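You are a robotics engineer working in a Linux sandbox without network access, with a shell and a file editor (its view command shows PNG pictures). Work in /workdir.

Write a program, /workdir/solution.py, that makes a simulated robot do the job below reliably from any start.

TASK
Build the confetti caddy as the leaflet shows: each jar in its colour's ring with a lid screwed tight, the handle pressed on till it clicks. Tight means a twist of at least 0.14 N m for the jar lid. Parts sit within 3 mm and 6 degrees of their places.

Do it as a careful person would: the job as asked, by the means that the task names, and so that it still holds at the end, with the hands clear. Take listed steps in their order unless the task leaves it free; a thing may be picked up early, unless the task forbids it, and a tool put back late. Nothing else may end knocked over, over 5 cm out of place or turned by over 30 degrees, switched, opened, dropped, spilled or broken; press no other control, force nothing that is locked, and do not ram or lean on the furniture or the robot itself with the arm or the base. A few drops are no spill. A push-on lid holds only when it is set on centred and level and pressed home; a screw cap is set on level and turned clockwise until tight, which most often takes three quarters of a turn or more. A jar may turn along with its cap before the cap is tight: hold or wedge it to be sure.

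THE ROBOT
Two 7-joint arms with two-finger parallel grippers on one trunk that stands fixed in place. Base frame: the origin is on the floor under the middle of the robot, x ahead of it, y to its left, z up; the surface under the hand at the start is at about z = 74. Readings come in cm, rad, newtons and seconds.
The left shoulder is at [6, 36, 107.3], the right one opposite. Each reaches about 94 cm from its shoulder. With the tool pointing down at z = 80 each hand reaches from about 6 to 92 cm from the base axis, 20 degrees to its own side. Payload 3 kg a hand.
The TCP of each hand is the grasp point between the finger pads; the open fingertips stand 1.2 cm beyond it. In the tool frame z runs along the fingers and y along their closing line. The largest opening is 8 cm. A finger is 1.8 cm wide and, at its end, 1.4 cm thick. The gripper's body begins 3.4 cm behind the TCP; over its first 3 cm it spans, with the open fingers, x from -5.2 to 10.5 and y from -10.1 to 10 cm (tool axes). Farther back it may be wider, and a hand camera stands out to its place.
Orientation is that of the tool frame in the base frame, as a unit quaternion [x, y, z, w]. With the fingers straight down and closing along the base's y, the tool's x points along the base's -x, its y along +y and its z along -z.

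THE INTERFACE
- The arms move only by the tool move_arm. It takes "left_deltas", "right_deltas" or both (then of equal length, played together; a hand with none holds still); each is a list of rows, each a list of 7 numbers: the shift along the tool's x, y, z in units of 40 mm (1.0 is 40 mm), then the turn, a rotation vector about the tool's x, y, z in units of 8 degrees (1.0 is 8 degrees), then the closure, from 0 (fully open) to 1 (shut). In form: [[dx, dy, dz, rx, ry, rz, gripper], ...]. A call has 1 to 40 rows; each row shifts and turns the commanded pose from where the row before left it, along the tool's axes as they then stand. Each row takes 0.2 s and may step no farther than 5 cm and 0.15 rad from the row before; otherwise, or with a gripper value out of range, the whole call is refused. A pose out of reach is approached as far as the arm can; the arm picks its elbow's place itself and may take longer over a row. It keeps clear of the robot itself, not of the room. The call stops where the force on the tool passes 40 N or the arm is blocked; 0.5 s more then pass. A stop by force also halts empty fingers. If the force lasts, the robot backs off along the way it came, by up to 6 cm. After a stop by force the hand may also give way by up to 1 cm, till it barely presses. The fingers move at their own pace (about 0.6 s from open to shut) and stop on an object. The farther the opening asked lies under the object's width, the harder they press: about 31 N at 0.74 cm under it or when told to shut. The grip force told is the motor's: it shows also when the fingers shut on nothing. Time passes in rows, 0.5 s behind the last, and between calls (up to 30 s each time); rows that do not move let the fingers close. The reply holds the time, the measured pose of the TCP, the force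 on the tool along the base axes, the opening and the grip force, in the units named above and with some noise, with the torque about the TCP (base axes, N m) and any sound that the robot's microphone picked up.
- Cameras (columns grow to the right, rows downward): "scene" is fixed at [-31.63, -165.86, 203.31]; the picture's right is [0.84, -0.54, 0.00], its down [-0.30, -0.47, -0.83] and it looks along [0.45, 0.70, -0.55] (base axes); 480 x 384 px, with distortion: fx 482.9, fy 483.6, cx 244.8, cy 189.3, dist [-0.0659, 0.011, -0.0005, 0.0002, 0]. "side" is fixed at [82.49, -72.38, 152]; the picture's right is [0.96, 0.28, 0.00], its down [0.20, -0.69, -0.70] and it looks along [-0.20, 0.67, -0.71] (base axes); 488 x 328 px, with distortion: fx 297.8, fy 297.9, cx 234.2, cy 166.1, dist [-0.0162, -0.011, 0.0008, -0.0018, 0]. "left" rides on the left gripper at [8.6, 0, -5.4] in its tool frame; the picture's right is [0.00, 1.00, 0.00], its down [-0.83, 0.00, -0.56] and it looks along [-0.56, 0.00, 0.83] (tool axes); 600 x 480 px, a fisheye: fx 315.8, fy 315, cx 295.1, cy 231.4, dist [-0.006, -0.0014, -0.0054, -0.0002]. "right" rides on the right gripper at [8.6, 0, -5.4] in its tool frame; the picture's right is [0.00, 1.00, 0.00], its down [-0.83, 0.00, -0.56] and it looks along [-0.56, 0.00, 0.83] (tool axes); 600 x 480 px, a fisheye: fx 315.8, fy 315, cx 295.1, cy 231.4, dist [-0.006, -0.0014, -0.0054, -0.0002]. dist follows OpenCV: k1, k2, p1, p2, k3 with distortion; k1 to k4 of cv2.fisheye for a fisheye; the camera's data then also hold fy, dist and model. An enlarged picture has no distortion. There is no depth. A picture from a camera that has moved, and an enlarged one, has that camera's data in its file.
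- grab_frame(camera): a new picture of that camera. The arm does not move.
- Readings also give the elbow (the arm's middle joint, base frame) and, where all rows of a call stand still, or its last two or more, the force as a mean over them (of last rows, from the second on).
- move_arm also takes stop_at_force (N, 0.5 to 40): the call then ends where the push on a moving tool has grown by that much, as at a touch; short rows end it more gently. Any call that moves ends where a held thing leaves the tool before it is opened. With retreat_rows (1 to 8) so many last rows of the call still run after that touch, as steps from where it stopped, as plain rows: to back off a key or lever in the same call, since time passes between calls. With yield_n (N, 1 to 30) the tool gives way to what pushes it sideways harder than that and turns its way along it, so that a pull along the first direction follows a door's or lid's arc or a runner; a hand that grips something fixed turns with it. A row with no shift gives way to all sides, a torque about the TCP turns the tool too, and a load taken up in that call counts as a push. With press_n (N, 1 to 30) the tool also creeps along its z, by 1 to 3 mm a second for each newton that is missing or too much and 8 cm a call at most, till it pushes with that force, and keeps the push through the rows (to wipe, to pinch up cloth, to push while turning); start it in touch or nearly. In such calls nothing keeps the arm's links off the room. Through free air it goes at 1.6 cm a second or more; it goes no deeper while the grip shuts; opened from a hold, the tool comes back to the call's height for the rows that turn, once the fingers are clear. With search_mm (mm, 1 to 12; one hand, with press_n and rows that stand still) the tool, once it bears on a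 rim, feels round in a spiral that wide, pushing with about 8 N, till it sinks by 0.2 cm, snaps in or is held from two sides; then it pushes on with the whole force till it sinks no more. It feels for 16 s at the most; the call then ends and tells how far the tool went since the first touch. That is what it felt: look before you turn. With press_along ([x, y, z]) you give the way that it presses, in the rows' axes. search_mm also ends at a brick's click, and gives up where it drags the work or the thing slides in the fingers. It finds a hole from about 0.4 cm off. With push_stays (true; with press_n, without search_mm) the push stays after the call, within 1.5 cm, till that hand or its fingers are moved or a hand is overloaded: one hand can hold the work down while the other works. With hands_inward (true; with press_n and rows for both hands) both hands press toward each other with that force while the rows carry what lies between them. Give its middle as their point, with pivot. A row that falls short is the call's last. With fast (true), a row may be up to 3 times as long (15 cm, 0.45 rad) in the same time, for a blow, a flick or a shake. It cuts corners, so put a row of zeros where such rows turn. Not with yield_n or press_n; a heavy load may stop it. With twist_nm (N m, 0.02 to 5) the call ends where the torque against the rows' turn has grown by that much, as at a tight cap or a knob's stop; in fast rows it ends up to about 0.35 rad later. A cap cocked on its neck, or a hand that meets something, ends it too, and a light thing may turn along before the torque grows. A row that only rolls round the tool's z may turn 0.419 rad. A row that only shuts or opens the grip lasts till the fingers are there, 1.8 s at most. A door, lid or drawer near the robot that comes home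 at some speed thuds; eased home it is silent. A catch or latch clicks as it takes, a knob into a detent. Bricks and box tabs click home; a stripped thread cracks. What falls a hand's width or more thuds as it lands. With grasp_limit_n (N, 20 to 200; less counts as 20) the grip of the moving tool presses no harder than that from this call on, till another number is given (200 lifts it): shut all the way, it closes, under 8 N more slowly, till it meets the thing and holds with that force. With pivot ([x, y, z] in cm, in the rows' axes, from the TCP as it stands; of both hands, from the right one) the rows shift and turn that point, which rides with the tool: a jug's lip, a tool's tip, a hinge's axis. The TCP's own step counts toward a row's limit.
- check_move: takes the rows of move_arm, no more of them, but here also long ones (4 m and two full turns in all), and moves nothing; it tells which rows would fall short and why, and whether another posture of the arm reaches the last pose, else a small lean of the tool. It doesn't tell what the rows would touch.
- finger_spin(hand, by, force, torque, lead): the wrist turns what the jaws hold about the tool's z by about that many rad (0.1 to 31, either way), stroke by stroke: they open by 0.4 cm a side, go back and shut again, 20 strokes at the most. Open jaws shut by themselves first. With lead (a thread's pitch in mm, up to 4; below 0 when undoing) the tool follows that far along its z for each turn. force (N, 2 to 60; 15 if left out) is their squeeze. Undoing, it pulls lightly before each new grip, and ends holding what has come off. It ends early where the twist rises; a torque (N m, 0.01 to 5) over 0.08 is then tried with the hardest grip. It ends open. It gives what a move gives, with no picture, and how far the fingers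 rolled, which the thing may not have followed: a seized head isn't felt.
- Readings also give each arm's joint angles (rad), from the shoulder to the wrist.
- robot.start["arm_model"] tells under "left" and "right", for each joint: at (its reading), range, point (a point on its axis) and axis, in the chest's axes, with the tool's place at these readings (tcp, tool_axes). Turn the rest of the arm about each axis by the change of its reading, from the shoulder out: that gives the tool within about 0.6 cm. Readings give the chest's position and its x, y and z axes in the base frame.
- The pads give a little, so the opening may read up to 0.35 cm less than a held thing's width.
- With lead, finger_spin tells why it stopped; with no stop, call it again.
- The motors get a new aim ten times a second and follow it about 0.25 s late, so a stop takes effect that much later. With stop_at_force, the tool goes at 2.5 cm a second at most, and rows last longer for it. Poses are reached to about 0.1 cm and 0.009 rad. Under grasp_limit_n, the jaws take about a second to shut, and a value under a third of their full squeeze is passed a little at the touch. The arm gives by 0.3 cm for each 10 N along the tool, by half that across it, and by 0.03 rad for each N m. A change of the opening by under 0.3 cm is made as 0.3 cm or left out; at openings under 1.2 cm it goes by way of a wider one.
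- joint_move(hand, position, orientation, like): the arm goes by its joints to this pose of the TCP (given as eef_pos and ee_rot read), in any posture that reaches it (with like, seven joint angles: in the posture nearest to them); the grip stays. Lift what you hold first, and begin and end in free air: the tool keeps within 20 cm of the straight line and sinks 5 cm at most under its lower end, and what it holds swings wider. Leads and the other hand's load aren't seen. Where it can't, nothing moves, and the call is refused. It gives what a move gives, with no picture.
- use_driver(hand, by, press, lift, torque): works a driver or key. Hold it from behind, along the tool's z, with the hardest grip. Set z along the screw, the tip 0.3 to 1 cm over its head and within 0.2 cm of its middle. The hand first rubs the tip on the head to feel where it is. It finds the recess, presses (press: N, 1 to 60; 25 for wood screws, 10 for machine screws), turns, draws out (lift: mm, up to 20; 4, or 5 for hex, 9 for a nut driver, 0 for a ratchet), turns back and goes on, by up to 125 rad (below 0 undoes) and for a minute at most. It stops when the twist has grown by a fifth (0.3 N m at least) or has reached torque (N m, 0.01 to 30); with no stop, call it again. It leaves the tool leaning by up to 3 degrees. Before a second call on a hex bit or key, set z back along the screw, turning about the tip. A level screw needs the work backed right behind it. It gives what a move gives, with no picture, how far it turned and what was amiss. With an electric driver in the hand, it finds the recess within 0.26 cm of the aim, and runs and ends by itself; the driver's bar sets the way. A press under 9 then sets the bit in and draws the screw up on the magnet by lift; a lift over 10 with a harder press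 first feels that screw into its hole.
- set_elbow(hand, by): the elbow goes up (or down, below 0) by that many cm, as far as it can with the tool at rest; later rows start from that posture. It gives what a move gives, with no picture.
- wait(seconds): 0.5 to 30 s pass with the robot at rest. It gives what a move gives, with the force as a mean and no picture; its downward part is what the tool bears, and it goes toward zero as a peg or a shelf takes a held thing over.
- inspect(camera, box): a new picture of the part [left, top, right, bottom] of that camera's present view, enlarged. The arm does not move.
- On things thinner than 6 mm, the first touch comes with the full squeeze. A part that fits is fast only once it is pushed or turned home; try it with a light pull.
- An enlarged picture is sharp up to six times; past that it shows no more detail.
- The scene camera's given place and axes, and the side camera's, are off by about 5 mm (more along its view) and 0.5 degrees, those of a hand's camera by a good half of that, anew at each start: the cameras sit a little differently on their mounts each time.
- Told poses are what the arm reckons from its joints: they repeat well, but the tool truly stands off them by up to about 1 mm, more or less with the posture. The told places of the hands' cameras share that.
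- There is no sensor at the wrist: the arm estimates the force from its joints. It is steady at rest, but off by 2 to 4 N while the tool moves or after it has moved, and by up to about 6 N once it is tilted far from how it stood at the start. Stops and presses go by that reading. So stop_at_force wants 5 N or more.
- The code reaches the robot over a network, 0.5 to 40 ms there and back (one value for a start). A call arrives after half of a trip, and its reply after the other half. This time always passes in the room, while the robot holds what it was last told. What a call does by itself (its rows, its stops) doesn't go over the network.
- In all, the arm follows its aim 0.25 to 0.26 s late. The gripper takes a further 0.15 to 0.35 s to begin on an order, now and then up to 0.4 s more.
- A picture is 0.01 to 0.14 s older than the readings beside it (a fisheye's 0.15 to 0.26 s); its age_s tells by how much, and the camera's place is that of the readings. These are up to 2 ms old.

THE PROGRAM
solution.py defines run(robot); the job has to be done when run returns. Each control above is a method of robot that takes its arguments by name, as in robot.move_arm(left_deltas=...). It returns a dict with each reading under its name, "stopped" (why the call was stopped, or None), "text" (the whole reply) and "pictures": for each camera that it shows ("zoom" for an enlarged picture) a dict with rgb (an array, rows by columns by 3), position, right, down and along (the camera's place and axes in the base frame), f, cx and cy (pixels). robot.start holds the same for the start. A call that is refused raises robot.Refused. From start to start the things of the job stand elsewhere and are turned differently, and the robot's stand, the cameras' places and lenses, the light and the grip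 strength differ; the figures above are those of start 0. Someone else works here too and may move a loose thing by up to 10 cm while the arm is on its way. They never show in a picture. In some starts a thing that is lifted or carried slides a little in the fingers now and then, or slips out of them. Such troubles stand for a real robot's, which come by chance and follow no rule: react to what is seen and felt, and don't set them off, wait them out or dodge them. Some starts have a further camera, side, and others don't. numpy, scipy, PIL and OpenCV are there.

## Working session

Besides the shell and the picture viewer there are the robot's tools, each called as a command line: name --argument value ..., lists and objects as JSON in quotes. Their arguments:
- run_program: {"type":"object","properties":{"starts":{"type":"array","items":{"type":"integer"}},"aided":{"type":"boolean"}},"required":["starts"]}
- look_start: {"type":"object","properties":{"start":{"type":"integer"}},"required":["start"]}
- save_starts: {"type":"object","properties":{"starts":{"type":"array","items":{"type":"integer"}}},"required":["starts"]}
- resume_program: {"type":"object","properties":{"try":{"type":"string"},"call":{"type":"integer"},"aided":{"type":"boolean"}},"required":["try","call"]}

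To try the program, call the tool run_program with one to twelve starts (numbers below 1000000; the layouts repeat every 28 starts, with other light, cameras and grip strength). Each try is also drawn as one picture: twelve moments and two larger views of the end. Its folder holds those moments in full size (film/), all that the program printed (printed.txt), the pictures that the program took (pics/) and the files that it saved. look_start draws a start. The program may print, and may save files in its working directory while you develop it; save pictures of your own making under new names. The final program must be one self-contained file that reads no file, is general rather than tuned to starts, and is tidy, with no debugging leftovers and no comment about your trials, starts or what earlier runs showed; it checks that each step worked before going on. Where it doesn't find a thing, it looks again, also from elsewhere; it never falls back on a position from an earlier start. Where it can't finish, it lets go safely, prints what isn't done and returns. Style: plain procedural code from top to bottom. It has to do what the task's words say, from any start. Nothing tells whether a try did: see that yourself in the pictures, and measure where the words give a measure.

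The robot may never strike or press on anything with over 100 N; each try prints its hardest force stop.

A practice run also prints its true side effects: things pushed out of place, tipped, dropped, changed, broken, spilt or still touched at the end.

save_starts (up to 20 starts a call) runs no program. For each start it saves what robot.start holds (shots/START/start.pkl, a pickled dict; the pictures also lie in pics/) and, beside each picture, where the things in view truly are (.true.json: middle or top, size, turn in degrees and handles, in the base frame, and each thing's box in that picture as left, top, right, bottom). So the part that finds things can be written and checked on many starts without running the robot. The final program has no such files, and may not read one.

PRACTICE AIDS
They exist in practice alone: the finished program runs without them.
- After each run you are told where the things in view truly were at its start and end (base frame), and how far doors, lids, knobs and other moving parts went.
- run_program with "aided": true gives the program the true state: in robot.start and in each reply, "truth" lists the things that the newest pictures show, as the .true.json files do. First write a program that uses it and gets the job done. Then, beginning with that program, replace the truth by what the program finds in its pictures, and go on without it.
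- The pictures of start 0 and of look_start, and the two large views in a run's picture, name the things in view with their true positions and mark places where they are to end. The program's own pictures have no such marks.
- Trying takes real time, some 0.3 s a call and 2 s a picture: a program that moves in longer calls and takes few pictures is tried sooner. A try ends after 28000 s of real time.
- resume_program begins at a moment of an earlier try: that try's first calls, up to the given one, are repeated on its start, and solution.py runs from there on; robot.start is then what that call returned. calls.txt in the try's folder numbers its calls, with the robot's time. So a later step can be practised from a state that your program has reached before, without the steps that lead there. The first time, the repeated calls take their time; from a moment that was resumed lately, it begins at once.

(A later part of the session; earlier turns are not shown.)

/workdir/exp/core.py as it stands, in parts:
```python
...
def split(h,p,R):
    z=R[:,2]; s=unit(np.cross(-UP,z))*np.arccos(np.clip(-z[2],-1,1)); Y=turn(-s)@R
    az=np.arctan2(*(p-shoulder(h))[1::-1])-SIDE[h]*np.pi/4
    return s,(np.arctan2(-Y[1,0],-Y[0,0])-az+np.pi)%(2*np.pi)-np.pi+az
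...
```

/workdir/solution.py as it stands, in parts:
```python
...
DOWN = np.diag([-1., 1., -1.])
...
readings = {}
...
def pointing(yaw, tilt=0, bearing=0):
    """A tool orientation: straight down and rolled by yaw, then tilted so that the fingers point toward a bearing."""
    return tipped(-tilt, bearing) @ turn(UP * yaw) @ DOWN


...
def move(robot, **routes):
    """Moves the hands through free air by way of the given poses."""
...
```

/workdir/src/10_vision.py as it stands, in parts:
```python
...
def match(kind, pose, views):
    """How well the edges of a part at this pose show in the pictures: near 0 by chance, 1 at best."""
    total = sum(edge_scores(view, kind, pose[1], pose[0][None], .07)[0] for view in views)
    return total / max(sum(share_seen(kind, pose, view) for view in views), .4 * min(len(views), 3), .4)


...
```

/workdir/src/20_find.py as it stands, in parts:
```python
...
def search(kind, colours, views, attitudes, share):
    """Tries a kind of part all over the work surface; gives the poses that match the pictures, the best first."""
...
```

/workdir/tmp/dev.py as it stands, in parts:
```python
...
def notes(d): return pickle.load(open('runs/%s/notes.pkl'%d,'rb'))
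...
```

run_program --starts '[7,0]' --aided true

```text
start 7: the program ran to its end; ended at 261 s after 155 calls; force stops 0; side effects: caddy pink is still touched; picture: runs/022_start7/film.png
truly, at the start (base frame, cm): wooden pillar middle [60.9, 43.8, 77.5], turned -90.0 degrees; wooden pillar middle [60.9, 38.6, 77.5], turned -90.0 degrees; wooden pillar middle [60.9, 33.4, 77.5], turned -90.0 degrees; wooden pillar middle [81.0, 19.1, 77.2], turned 134.0 degrees; well plate middle [74.4, 35.0, 77.4], turned -90.0 degrees; white confetti jar middle [61.3, -11.9, 79.2], turned 105.0 degrees; gold confetti jar middle [73.5, -13.1, 79.2], turned -119.0 degrees; silver confetti jar middle [77.1, -32.8, 79.2], turned 180.0 degrees; pink confetti jar middle [70.4, -34.9, 79.2], turned 136.0 degrees; blue confetti jar middle [81.3, -10.7, 79.2], turned -39.0 degrees; green confetti jar middle [66.4, -25.0, 79.2], turned 101.0 degrees; confetti scoop middle [53.6, 37.5, 80.0], turned -90.0 degrees; picker pen middle [53.6, 43.5, 80.4], turned -90.0 degrees; jar lid middle [47.2, -13.3, 74.7], turned -87.0 degrees; jar lid middle [54.5, -26.7, 75.5], turned -153.0 degrees; jar lid middle [53.6, -31.9, 75.5], turned 90.0 degrees
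truly, at the end (base frame, cm): wooden pillar middle [64.3, 16.6, 78.1], turned 48.0 degrees; wooden pillar middle [63.8, -4.8, 78.1], turned -14.0 degrees; wooden pillar middle [73.3, 15.4, 78.1], turned -4.0 degrees; wooden pillar middle [72.8, -4.1, 78.1], turned 103.0 degrees; well plate middle [68.6, 5.8, 81.5], turned -91.0 degrees; white confetti jar middle [61.3, -11.9, 79.2], turned 104.0 degrees; gold confetti jar middle [73.5, -13.1, 79.2], turned -119.0 degrees; silver confetti jar middle [77.1, -32.8, 79.2], turned 180.0 degrees; pink confetti jar middle [72.1, 3.7, 91.2], turned 136.0 degrees; blue confetti jar middle [81.3, -10.7, 79.2], turned -39.0 degrees; green confetti jar middle [66.4, -25.0, 79.2], turned 101.0 degrees; confetti scoop middle [53.6, 37.5, 80.0], turned -90.0 degrees; picker pen middle [53.6, 43.5, 80.4], turned -90.0 degrees; jar lid middle [47.2, -13.3, 74.7], turned -87.0 degrees; jar lid middle [54.5, -26.7, 75.5], turned -153.0 degrees; jar lid middle [53.6, -31.9, 75.5], turned 90.0 degrees
the right arm did not get to its aim
left: ['pink jar', 'blue jar'] sim 262 real 379 calls 155

start 0: the program ran to its end; ended at 277 s after 162 calls; force stops 0; side effects: caddy pink is still touched; picture: runs/022_start0/film.png
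truly, at the start (base frame, cm): wooden pillar middle [65.9, 38.8, 77.5], turned -90.0 degrees; wooden pillar middle [65.9, 33.6, 77.5], turned -90.0 degrees; wooden pillar middle [70.0, 27.2, 77.2], turned -11.0 degrees; wooden pillar middle [55.7, 28.5, 77.2], turned -165.0 degrees; well plate middle [79.4, 30.0, 77.4], turned -90.0 degrees; white confetti jar middle [85.3, -27.4, 79.2], turned 1.0 degrees; gold confetti jar middle [64.4, -23.0, 79.2], turned 134.0 degrees; silver confetti jar middle [81.9, -34.4, 79.2], turned 155.0 degrees; pink confetti jar middle [74.0, -40.2, 79.2], turned 82.0 degrees; blue confetti jar middle [73.7, -22.8, 79.2], turned -34.0 degrees; green confetti jar middle [74.0, -31.9, 79.2], turned -22.0 degrees; confetti scoop middle [58.6, 32.5, 80.0], turned -90.0 degrees; picker pen middle [58.6, 38.5, 80.4], turned -90.0 degrees; jar lid middle [52.0, -22.9, 74.7], turned -107.0 degrees; jar lid middle [60.4, -29.8, 75.5], turned -172.0 degrees; jar lid middle [58.6, -36.9, 75.5], turned 90.0 degrees
truly, at the end (base frame, cm): wooden pillar middle [69.3, 11.2, 78.1], turned 46.0 degrees; wooden pillar middle [78.3, 10.3, 78.1], turned 77.0 degrees; wooden pillar middle [78.4, -9.3, 78.1], turned 123.0 degrees; wooden pillar middle [69.4, -10.3, 78.1], turned 45.0 degrees; well plate middle [73.9, 0.4, 81.0], turned -90.0 degrees; white confetti jar middle [85.3, -27.4, 79.2], turned 1.0 degrees; gold confetti jar middle [64.4, -23.0, 79.2], turned 134.0 degrees; silver confetti jar middle [81.9, -34.4, 79.2], turned 155.0 degrees; pink confetti jar middle [76.9, 1.7, 91.2], turned 69.0 degrees; blue confetti jar middle [73.7, -22.8, 79.2], turned -34.0 degrees; green confetti jar middle [74.0, -31.9, 79.2], turned -22.0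 degrees; confetti scoop middle [58.6, 32.5, 80.0], turned -90.0 degrees; picker pen middle [58.6, 38.5, 80.4], turned -90.0 degrees; jar lid middle [52.0, -22.9, 74.7], turned -107.0 degrees; jar lid middle [60.4, -29.8, 75.5], turned -172.0 degrees; jar lid middle [58.6, -36.9, 75.5], turned 90.0 degrees
the right arm did not get to its aim
left: ['pink jar', 'blue jar'] sim 277 real 363 calls 162
```

```bash
cd /workdir && python tmp/notes.py 022_start7 84 200 way,touch,search,seated,trouble,mark | cut -c1-170;  python tmp/notes.py 022_start7 121 140 hold,refit,move | cut -c1-170; python tmp/notes.py 022_start0 0 200 way,touch,search,seated,trouble | cut -c1-170; python - <<'EOF'
import pickle
for d in ('022_start7','022_start0'):
    N=pickle.load(open('/workdir/runs/%s/notes.pkl'%d,'rb'))
    n=[n for n in N if n['tag']=='move'][-1]; print(n['ends'],[l for l in n['text'].split('\n') if not l.startswith(('left','chest'))])
EOF
```

```text
84 128s seated pillar 2 d[ 0.16 -0.02 -0.04] 0.0° err[-0.03  0.1   0.09]
84 128s way pillar left cost 1.0 7/-150>7/-74 to pillar 3 arc 3 h1.1
97 150s mark pin hole d[ 0.03 -0.05  0.  ] 0.0° q0.97 seen1.00 pic45
99 155s touch pillar 3 left -0.00
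102 157s seated pillar 3 d[ 0.08 -0.09  0.  ] 0.0° err[-0.06  0.07  0.09]
102 157s way pillar left cost 0.3 0/-135>0/0 to pillar 4 arc 20 h1.1
115 178s mark pin hole d[ 0.07  0.02 -0.  ] 0.0° q0.97 seen1.00 pic51
117 182s touch pillar 4 left 0.69
119 201s search pillar 4 left -0.29
122 203s seated pillar 4 d[ 0.13  0.33 -0.28] 0.0° err[ 0.17 -0.23  0.09]
122 203s way plate left cost 0.1 0/0>0/0 to well plate arc 20 h1.6
137 224s touch well plate left 4.24
139 234s search well plate left 0.49
142 236s seated well plate d[-0.26  0.22  0.54] 2.4° err[ 0.3  -0.21 -1.21]
142 236s way pink jar right cost 0.7 15/29>15/30 to pink jar arc 8 h4.7
155 261s trouble text=the right arm did not get to its aim
121 203s move {'left': [0.01, 0.05, 0.01]} {} 
122 203s refit pillar d[0.23 0.04 0.01] 0.4° q0.38 seen1.00 pic52 err[ 0.3   0.1  -0.19]
123 205s move {'left': [0.0, 0.01, -0.02]} {} 
124 207s move {'left': [0.03, -0.08, -0.02]} {} 
126 207s refit plate d[-0.07 -0.04  0.07] 0.1° q0.95 seen1.00 pic54 err[-0.05  0.04 -0.66]
127 208s move {'left': [-0.05, 0.03, 0.02]} {} 
128 208s refit plate d[-0.    0.   -0.02] 0.1° q0.94 seen0.88 pic55 err[-0.05  0.04 -0.68]
129 210s move {'left': [0.01, -0.04, 0.09]} {} 
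130 212s move {'left': [0.01, 0.08, -0.05]} {'stop_at_force': 7} 
131 213s move {'left': [0.0, 0.01, -0.01]} {} 
132 217s move {'left': [-0.01, -0.04, 0.01]} {'stop_at_force': 20} 
133 217s hold plate d[-0.05  0.03  0.01] 0.0° q0.91 seen0.78 pic56 err[-0.11  0.02 -0.66]
134 220s move {'left': [0.05, -0.03, -0.0]} {} 
135 220s hold plate d[-0.   -0.02  0.01] 0.1° q0.89 seen0.78 pic57 err[-0.05  0.04 -0.7 ]
136 222s move {'left': [0.01, -0.03, 0.04]} {} 
137 224s move {'left': [0.06, -0.03, 4.84]} {'stop_at_force': 7} stopped in row 10 (left hand): the force on the tool changed by as much as was asked; the 
138 232s move {'left': [-0.45, 0.27, -3.75]} {'search_mm': 4, 'press_n': 12} stopped in row 10 (left hand): it sank and bears again, or is held from two sides; the com
139 234s move {'left': [0.02, -0.01, 1.09]} {'stop_at_force': 7} stopped in row 4 (left hand): the force on the tool changed by as much as was asked; the c
140 235s move {'left': [0.0, -0.01, 0.0]} {} 
47 51s way pillar left cost 2.4 29/14>29/150 to pillar 1 arc 2 h1.1
64 104s touch pillar 1 left 1.05
66 108s search pillar 1 left 0.25
69 111s seated pillar 1 d[ 0.08 -0.04  0.25] 0.0° err[-0.   -0.05 -0.05]
69 111s way pillar left cost 0.9 7/-150>7/15 to pillar 2 arc 4 h1.1
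84 137s touch pillar 2 left 0.90
86 142s search pillar 2 left -0.06
89 145s seated pillar 2 d[-0.   -0.1  -0.05] 0.0° err[ 0.08 -0.05 -0.05]
89 145s way pillar right cost 2.0 15/-165>15/45 to pillar 3 arc 20 h1.1
105 181s touch pillar 3 left 0.89
107 185s search pillar 3 left 0.07
110 187s seated pillar 3 d[0.13 0.06 0.07] 0.0° err[-0.   -0.06 -0.05]
110 187s way pillar left cost 0.3 0/-135>0/0 to pillar 4 arc 20 h1.1
126 219s touch pillar 4 left 0.04
129 221s seated pillar 4 d[-0.09  0.01  0.04] 0.0° err[ 0.07 -0.06 -0.05]
129 221s way plate left cost 0.4 0/0>0/0 to well plate arc 20 h1.6
144 242s touch well plate left 4.16
146 250s search well plate left 0.07
149 252s seated well plate d[-0.09 -0.11  0.09] 0.7° err[-0.01  0.04 -0.85]
149 252s way pink jar right cost 1.2 22/29>22/15 to pink jar arc 8 h4.7
162 276s trouble text=the right arm did not get to its aim
{'right': (array([72.19493399, 11.71934481, 92.14759472]), array([[-0.83471414, -0.50276933,  0.2246671 ],
       [-0.48495065,  0.86441875,  0.13267661],
       [-0.26091218,  0.00179458, -0.96536087]]))} ['time: 261.5', 'right_eef_pos: [72.01, 3.61, 95.99]', 'right_ee_rot: [-0.259, 0.957, 0.035, 0.127]', 'right_ft_force: [-0.3, -0.3, -0.1]', 'right_wrist_torque: [-0.16, 0.03, 0.03]', 'right_gripper_width: 2.79', 'right_grasp_force: 39.1', 'right_joint angles: [2.857, -1.422, -1.576, 1.365, -1.564, 1.372, 0.565]', 'right_elbow: [38.31, -36.81, 111.91]', 'right hand out of reach, approached as far as the arm can: row 14 (row 14: joint 1 at its end (1 is at the shoulder); short by 3.4 cm and 0.0 rad)', "right joints allow a turn about the tool's z of: [1.396, -4.189]"]
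{'right': (array([76.99619432,  6.59188591, 92.03837461]), array([[-8.91315792e-01, -2.59958977e-01,  3.71453214e-01],
       [-2.40219934e-01,  9.65619433e-01,  9.93654594e-02],
       [-3.84513385e-01, -6.64463341e-04, -9.23119177e-01]]))} ['time: 276.9', 'right_eef_pos: [76.58, 1.63, 95.99]', 'right_ee_rot: [-0.145, 0.97, 0.027, 0.192]', 'right_ft_force: [0.3, -0.2, 0.4]', 'right_wrist_torque: [0.1, -0.16, 0.07]', 'right_gripper_width: 2.77', 'right_grasp_force: 30.8', 'right_joint angles: [2.861, -1.435, -1.6, 1.309, -1.7, 1.293, 0.768]', 'right_elbow: [38.43, -36.8, 111.4]', 'right hand out of reach, approached as far as the arm can: row 15 (row 15: joint 1 at its end (1 is at the shoulder); short by 0.9 cm and 0.0 rad)', "right joints allow a turn about the tool's z of: [1.222, -4.363]"]
```

```bash
cd /workdir && python tmp/notes.py 022_start0 58 147 hold,mark,move | grep -v "{} $" | grep -v "stop_at_force': 20" | cut -c1-150; python - <<'EOF'
import pickle,re
N=pickle.load(open('/workdir/runs/022_start0/notes.pkl','rb')); last=None
for n in N:
    if n['tag']=='move' and 'right' in n['ends']:
        q=re.search(r'right_joint angles: (.*)',n['text']).group(1); e=re.search(r'right_elbow: (.*)',n['text']).group(1)
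        p=n['tools']['right'][0].round()
        if last is None or abs(p-last).max()>8: print(n['call'],p,q,e); last=p
EOF
```

```text
59 89s hold pillar d[-0.   -0.    0.02] 0.6° q0.71 seen0.71 pic32 err[-0.12 -0.2  -0.03]
62 101s hold pillar d[ 0.16 -0.02 -0.08] 1.3° q0.57 seen0.71 pic33 err[ 0.08 -0.09  0.21]
62 101s mark pin hole d[ 0.12 -0.04  0.  ] 0.0° q0.94 seen0.71 pic33
64 104s move {'left': [-0.06, -0.03, 1.65]} {'stop_at_force': 7} stopped in row 7 (left hand): the force on the tool changed by as much as was asked; 
65 107s move {'left': [-0.02, 0.04, -0.8]} {'search_mm': 4, 'press_n': 12} stopped in row 10 (left hand): it sank and bears again, or is held from two
66 108s move {'left': [0.02, -0.01, 0.85]} {'stop_at_force': 7} stopped in row 5 (left hand): the force on the tool changed by as much as was asked; t
77 122s move {'left': [-0.0, 0.04, 0.03]} {'stop_at_force': 7} 
80 127s hold pillar d[-0.02  0.05 -0.01] 0.3° q0.73 seen0.70 pic38 err[-0.   -0.08 -0.05]
82 134s hold pillar d[-0.03  0.06 -0.01] 0.3° q0.86 seen0.71 pic39 err[-0.03 -0.21 -0.01]
82 134s mark pin hole d[-0.25 -0.05 -0.  ] 0.0° q0.97 seen1.00 pic39
84 137s move {'left': [-0.02, -0.02, 1.5]} {'stop_at_force': 7} stopped in row 8 (left hand): the force on the tool changed by as much as was asked; t
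85 141s move {'left': [0.09, -0.06, -0.96]} {'search_mm': 4, 'press_n': 12} stopped in row 10 (left hand): it sank and bears again, or is held from tw
86 142s move {'left': [0.0, 0.0, 0.54]} {'stop_at_force': 7} stopped in row 4 (left hand): the force on the tool changed by as much as was asked; the 
98 165s move {'right': [-0.0, -0.05, 0.04]} {'stop_at_force': 7} 
101 170s hold pillar d[ 0.02 -0.03  0.03] 0.9° q0.80 seen0.65 pic44 err[ 0.12  0.02 -0.04]
103 177s hold pillar d[0.11 0.03 0.09] 0.3° q0.62 seen0.68 pic45 err[0.01 0.01 0.07]
103 177s mark pin hole d[0.02 0.05 0.  ] 0.0° q0.97 seen1.00 pic45
105 181s move {'right': [0.01, 0.04, 1.49]} {'stop_at_force': 7} stopped in row 8 (right hand): the force on the tool changed by as much as was asked;
106 183s move {'right': [-0.03, -0.06, -0.82]} {'search_mm': 4, 'press_n': 12} stopped in row 10 (right hand): it sank and bears again, or is held fro
107 185s move {'right': [0.02, 0.02, 0.67]} {'stop_at_force': 7} stopped in row 4 (right hand): the force on the tool changed by as much as was asked;
119 204s move {'left': [0.07, -0.02, -0.04]} {'stop_at_force': 7} 
122 209s hold pillar d[-0.03  0.06 -0.02] 0.6° q0.62 seen0.71 pic50 err[ 0.06  0.   -0.05]
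124 215s hold pillar d[0.02 0.05 0.01] 0.5° q0.62 seen0.71 pic51 err[-0.11 -0.14 -0.03]
124 215s mark pin hole d[-0.24 -0.1  -0.  ] 0.0° q0.97 seen1.00 pic51
126 219s move {'left': [0.0, 0.0, 0.64]} {'stop_at_force': 7} stopped in row 11 (left hand): the force on the tool changed by as much as was asked; th
137 230s move {'left': [-0.01, 0.01, 0.07]} {'stop_at_force': 7} 
140 235s hold plate d[ 0.    0.   -0.05] 0.2° q0.90 seen0.78 pic56 err[-0.07 -0.13 -0.81]
142 238s hold plate d[-0.01 -0.03 -0.03] 0.0° q0.88 seen0.78 pic57 err[-0.12 -0.14 -0.83]
144 242s move {'left': [0.09, -0.05, 4.76]} {'stop_at_force': 7} stopped in row 11 (left hand): the force on the tool changed by as much as was asked;
145 248s move {'left': [-0.24, -0.13, -3.78]} {'search_mm': 4, 'press_n': 12} stopped in row 10 (left hand): it sank and bears again, or is held from 
146 250s move {'left': [0.03, 0.0, 0.67]} {'stop_at_force': 7} stopped in row 6 (left hand): the force on the tool changed by as much as was asked; th
1 [ 44. -17. 105.] [0.255, -0.356, 0.201, 2.498, 0.082, 0.995, 0.398] [2.22, -35.3, 139.7]
4 [ 56. -17. 105.] [0.195, -0.014, 0.168, 2.143, 0.003, 1.014, 0.36] [13.32, -33.22, 139.01]
7 [ 46. -44.  98.] [-0.037, -0.293, -0.154, 2.644, -0.063, 0.789, -0.141] [4.62, -37.2, 139.91]
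18 [74. -2. 99.] [0.342, 0.665, 0.173, 1.367, -0.141, 0.949, -1.03] [29.87, -25.99, 127.21]
21 [59. -5. 95.] [0.59, 0.229, -0.068, 2.279, -0.084, 0.197, 0.258] [18.91, -28.01, 136.2]
24 [71.  3. 99.] [0.686, 0.815, -0.237, 1.072, 0.178, 1.272, 1.34] [29.31, -19.5, 123.1]
28 [ 46. -44.  98.] [0.363, -0.349, -0.562, 2.644, -0.262, 0.81, 0.016] [3.62, -41.6, 139.4]
33 [ 58. -40.  97.] [0.466, 0.061, -0.538, 2.288, 0.049, 0.801, -0.106] [15.91, -35.7, 138.41]
36 [ 70. -40.  97.] [0.405, 0.424, -0.517, 1.82, 0.257, 0.963, -0.216] [25.62, -32.0, 133.1]
39 [ 70. -16.  97.] [0.632, 0.492, -0.389, 1.689, 0.211, 1.007, 0.169] [25.31, -25.71, 131.49]
42 [ 58. -17.  97.] [0.749, 0.154, -0.398, 2.168, 0.077, 0.829, 0.304] [17.18, -29.89, 137.41]
45 [ 46. -17.  97.] [0.857, -0.175, -0.407, 2.538, -0.101, 0.771, 0.529] [9.8, -36.61, 139.71]
48 [ 46. -44.  98.] [0.524, -0.38, -0.726, 2.635, -0.344, 0.831, 0.07] [3.51, -43.78, 138.9]
92 [55. 28. 85.] [1.052, 1.038, -0.18, 1.086, -0.021, 0.824, -2.416] [22.8, -9.51, 116.39]
102 [ 69. -10.  82.] [0.864, 0.974, -0.634, 1.375, 0.456, 1.19, -0.609] [29.1, -16.51, 119.59]
111 [ 46. -43.  98.] [0.799, -0.518, -1.0, 2.616, -0.557, 0.908, 0.232] [2.8, -49.3, 136.89]
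152 [ 74. -40.  90.] [2.211, -0.766, -2.257, 1.909, -0.661, 0.476, -0.25] [26.51, -52.79, 126.41]
162 [77.  2. 96.] [2.861, -1.435, -1.6, 1.309, -1.7, 1.293, 0.768] [38.43, -36.8, 111.4]
```

```bash
cd /workdir && python tmp/notes.py 022_start7 106 121 hold,mark,move,refit | cut -c1-150; python - <<'EOF'
import pickle,re
for d,c in (('022_start7',(117,118,119,138)),('022_start0',(64,65,145))):
  N=pickle.load(open('/workdir/runs/%s/notes.pkl'%d,'rb'))
  for n in N:
    if n['tag']=='move' and n['call'] in c:
        print(n['call'],n['stopped'][:260],[l for l in n['text'].split('\n') if not re.match('right|chest|time|left_(joint|elbow|ee_rot|gr)|left joints|stopped',l)])
EOF
```

```text
106 163s refit pillar d[ 0.02 -0.07  0.01] 0.0° q0.54 seen1.00 pic48 err[-0.01  0.01  0.05]
107 164s move {'left': [-0.05, -0.03, 0.04]} {} 
108 164s refit pillar d[0.   0.01 0.01] 0.0° q0.53 seen1.00 pic49 err[-0.    0.02  0.07]
109 165s move {'left': [0.05, 0.09, -0.09]} {} 
110 168s move {'left': [-0.06, -0.04, 0.04]} {'stop_at_force': 7} 
111 169s move {'left': [0.0, 0.01, 0.0]} {} 
112 173s move {'left': [0.04, -0.02, 0.03]} {'stop_at_force': 20} 
113 173s hold pillar d[0.02 0.02 0.01] 0.7° q0.60 seen0.71 pic50 err[0.04 0.03 0.11]
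114 178s move {'left': [-0.03, -0.0, 0.02]} {} 
115 178s hold pillar d[-0.04  0.03 -0.04] 0.1° q0.64 seen0.68 pic51 err[0.   0.09 0.06]
115 178s mark pin hole d[ 0.07  0.02 -0.  ] 0.0° q0.97 seen1.00 pic51
116 180s move {'left': [0.04, -0.0, -0.02]} {} 
117 182s move {'left': [-0.02, -0.02, 1.29]} {'stop_at_force': 7} stopped in row 9 (left hand): the force on the tool changed by as much as was asked;
118 200s move {'left': [-0.15, 0.29, -0.98]} {'search_mm': 4, 'press_n': 12} 
119 201s move {'left': [0.0, 0.0, 0.31]} {'stop_at_force': 7} stopped in row 2 (left hand): the force on the tool changed by as much as was asked; the
120 202s move {'left': [0.0, 0.0, -0.01]} {} 
121 203s move {'left': [0.01, 0.05, 0.01]} {} 
117 stopped in row 9 (left hand): the force on the tool changed by as much as was asked; the commanded pose now lies on the row's line, as far along as the tool got ['left_eef_pos: [64.53, 16.25, 80.06]', 'left_ft_force: [0.9, 1.7, -0.9]', 'left_wrist_torque: [-0.32, 0.06, 0.04]']Traceback (most recent call last):
  File "<stdin>", line 6, in <module>
TypeError: 'NoneType' object is not subscriptable
```

```bash
cd /workdir && python - <<'EOF'
import pickle,re
for d,c in (('022_start7',(118,119,138)),('022_start0',(64,65,145))):
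  N=pickle.load(open('/workdir/runs/%s/notes.pkl'%d,'rb'))
  for n in N:
    if n['tag']=='move' and n['call'] in c:
        print(n['call'],(n['stopped'] or '')[:80],[l for l in n['text'].split('\n') if not re.match('right|chest|time|left_(joint|elbow|ee_rot|gr|wrist)|left joints|stopped',l)])
EOF
```

```text
118  ['left_eef_pos: [64.38, 16.54, 79.08]', 'left_ft_force: [-0.7, -4.4, 9.2]', 'left_mean force: [1.02, 1.07, 7.69]', 'the left tool went since the first touch: [-0.17, 0.29, -0.24]']
119 stopped in row 2 (left hand): the force on the tool changed by as much as was as ['left_eef_pos: [64.38, 16.54, 79.08]', 'left_ft_force: [2.1, 0.0, -0.4]']
138 stopped in row 10 (left hand): it sank and bears again, or is held from two side ['left_eef_pos: [68.57, 5.83, 82.25]', 'left_ft_force: [0.9, 1.7, 1.3]', 'left_mean force: [0.29, 0.43, 5.59]', 'the left tool went since the first touch: [-0.45, 0.29, -3.74]']
64 stopped in row 7 (left hand): the force on the tool changed by as much as was as ['left_eef_pos: [78.2, -9.35, 80.21]', 'left_ft_force: [-1.5, 3.1, 0.5]']
65 stopped in row 10 (left hand): it sank and bears again, or is held from two side ['left_eef_pos: [78.18, -9.31, 79.41]', 'left_ft_force: [-0.9, 1.2, 0.7]', 'left_mean force: [-2.48, 3.37, 6.67]', 'the left tool went since the first touch: [0.0, 0.06, -0.81]']
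145 stopped in row 10 (left hand): it sank and bears again, or is held from two side ['left_eef_pos: [73.73, 0.28, 82.22]', 'left_ft_force: [-1.5, 1.3, -1.5]', 'left_mean force: [-0.67, 1.57, 5.1]', 'the left tool went since the first touch: [-0.23, -0.14, -3.81]']
```

```bash
cd /workdir && cat src/0*.py src/1*.py src/2*.py src/3*.py > solution.py && cat >> solution.py <<'EOF'
def log_move(*a): pass
def run(robot):
    readings.update(robot.start); h='right'
    def show(t): print(t,readings['time'],readings[h+'_eef_pos'],readings[h+'_joint angles'],readings[h+'_elbow'],readings['stopped'],readings['text'].split('\n')[-4][:100])
    show('start')
    readings.update(robot.set_elbow(hand=h,by=10)); show('elbow')
    readings.update(robot.set_elbow(hand=h,by=10)); show('elbow')
    move(robot,right=[(np.array([74,-40,96.]),pointing(.5,.4,.5))]); show('out')
    readings.update(robot.set_elbow(hand=h,by=20)); show('elbow')
    move(robot,right=[(np.array([46,-44,98.]),DOWN)]); show('in')
    q=np.array(readings[h+'_joint angles']); q[0]=-.2; q[2]=0; q[4]=0
    readings.update(robot.joint_move(hand=h,position=readings[h+'_eef_pos'],orientation=readings[h+'_ee_rot'],like=q.tolist())); show('joint')
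    move(robot,right=[(np.array([74,-40,96.]),pointing(.5,.4,.5))]); show('out')
    move(robot,right=[(np.array([77,6,96.]),pointing(.3,.4,.3))]); show('across')
    readings.update(robot.set_elbow(hand=h,by=20)); show('elbow')
    move(robot,right=[(np.array([46,-44,98.]),DOWN)]); show('in')
    readings.update(robot.set_elbow(hand=h,by=20)); show('elbow')
EOF
```

```text
(no output)
```

resume_program --try "runs/022_start0" --call 111

```text
start 0: the program ran to its end; ended at 213 s after 11 calls; force stops 0; side effects: none; picture: runs/023_start0/film.png
truly, at the start (base frame, cm): wooden pillar middle [65.9, 38.8, 77.5], turned -90.0 degrees; wooden pillar middle [65.9, 33.6, 77.5], turned -90.0 degrees; wooden pillar middle [70.0, 27.2, 77.2], turned -11.0 degrees; wooden pillar middle [55.7, 28.5, 77.2], turned -165.0 degrees; well plate middle [79.4, 30.0, 77.4], turned -90.0 degrees; white confetti jar middle [85.3, -27.4, 79.2], turned 1.0 degrees; gold confetti jar middle [64.4, -23.0, 79.2], turned 134.0 degrees; silver confetti jar middle [81.9, -34.4, 79.2], turned 155.0 degrees; pink confetti jar middle [74.0, -40.2, 79.2], turned 82.0 degrees; blue confetti jar middle [73.7, -22.8, 79.2], turned -34.0 degrees; green confetti jar middle [74.0, -31.9, 79.2], turned -22.0 degrees; confetti scoop middle [58.6, 32.5, 80.0], turned -90.0 degrees; picker pen middle [58.6, 38.5, 80.4], turned -90.0 degrees; jar lid middle [52.0, -22.9, 74.7], turned -107.0 degrees; jar lid middle [60.4, -29.8, 75.5], turned -172.0 degrees; jar lid middle [58.6, -36.9, 75.5], turned 90.0 degrees
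truly, at the end (base frame, cm): wooden pillar middle [65.9, 38.8, 77.5], turned -90.0 degrees; wooden pillar middle [78.3, 10.3, 78.1], turned 76.0 degrees; wooden pillar middle [78.4, -9.3, 78.1], turned 123.0 degrees; wooden pillar middle [69.4, -10.2, 78.1], turned 45.0 degrees; well plate middle [79.4, 30.0, 77.4], turned -90.0 degrees; white confetti jar middle [85.3, -27.4, 79.2], turned 1.0 degrees; gold confetti jar middle [64.4, -23.0, 79.2], turned 134.0 degrees; silver confetti jar middle [81.9, -34.4, 79.2], turned 155.0 degrees; pink confetti jar middle [74.0, -40.2, 79.2], turned 82.0 degrees; blue confetti jar middle [73.7, -22.8, 79.2], turned -34.0 degrees; green confetti jar middle [74.0, -31.9, 79.2], turned -22.0 degrees; confetti scoop middle [58.6, 32.5, 80.0], turned -90.0 degrees; picker pen middle [58.6, 38.5, 80.4], turned -90.0 degrees; jar lid middle [52.0, -22.9, 74.7], turned -107.0 degrees; jar lid middle [60.4, -29.8, 75.5], turned -172.0 degrees; jar lid middle [58.6, -36.9, 75.5], turned 90.0 degrees
start 192.7 [45.86, -43.49, 98.01] [0.799, -0.518, -1.0, 2.616, -0.557, 0.908, 0.232] [2.8, -49.29, 136.9] None right_elbow: [2.8, -49.29, 136.9]
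elbow 194.1 [45.89, -43.46, 98.01] [0.304, -0.332, -0.501, 2.641, -0.215, 0.808, -0.024] [3.91, -40.8, 139.51] None right_elbow: [3.91, -40.8, 139.51]
elbow 194.9 [45.89, -43.52, 98.0] [0.305, -0.332, -0.503, 2.641, -0.216, 0.808, -0.024] [3.91, -40.8, 139.51] None right_elbow: [3.91, -40.8, 139.51]
out 197.4 [74.02, -39.97, 96.09] [0.269, 0.424, -0.37, 1.909, 0.667, 0.583, -1.065] [26.1, -33.59, 132.91] None right_elbow: [26.1, -33.59, 132.91]
elbow 198.2 [74.01, -40.0, 96.09] [0.267, 0.424, -0.368, 1.909, 0.668, 0.581, -1.065] [26.1, -33.59, 132.91] None right_elbow: [26.1, -33.59, 132.91]
in 200.7 [45.99, -44.09, 97.99] [0.272, -0.321, -0.483, 2.637, -0.201, 0.799, -0.052] [4.09, -40.51, 139.61] None right_elbow: [4.09, -40.51, 139.61]
joint 202.1 [46.01, -44.13, 97.97] [-0.112, -0.288, -0.093, 2.641, -0.031, 0.785, -0.182] [4.79, -36.61, 139.9] None right_joint angles: [-0.112, -0.288, -0.093, 2.641, -0.031, 0.785, -0.182]
out 204.4 [74.0, -40.01, 95.93] [-0.079, 0.398, 0.003, 1.927, 0.433, 0.522, -0.92] [25.81, -37.5, 133.22] None right_elbow: [25.81, -37.5, 133.22]
across 207.7 [77.05, 6.03, 96.12] [0.67, 0.831, -0.178, 1.237, 0.031, 0.691, 0.257] [29.49, -19.2, 122.59] None right_elbow: [29.49, -19.2, 122.59]
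elbow 208.6 [77.06, 6.02, 96.12] [0.67, 0.833, -0.178, 1.237, 0.031, 0.691, 0.257] [29.49, -19.2, 122.59] None right_elbow: [29.49, -19.2, 122.59]
in 212.7 [46.02, -44.06, 97.8] [0.295, -0.318, -0.506, 2.635, -0.206, 0.799, -0.051] [4.29, -40.7, 139.58] None right_elbow: [4.29, -40.7, 139.58]
elbow 213.5 [46.05, -44.04, 97.8] [0.295, -0.316, -0.506, 2.635, -0.206, 0.799, -0.049] [4.29, -40.7, 139.58] None right_elbow: [4.29, -40.7, 139.58]
```

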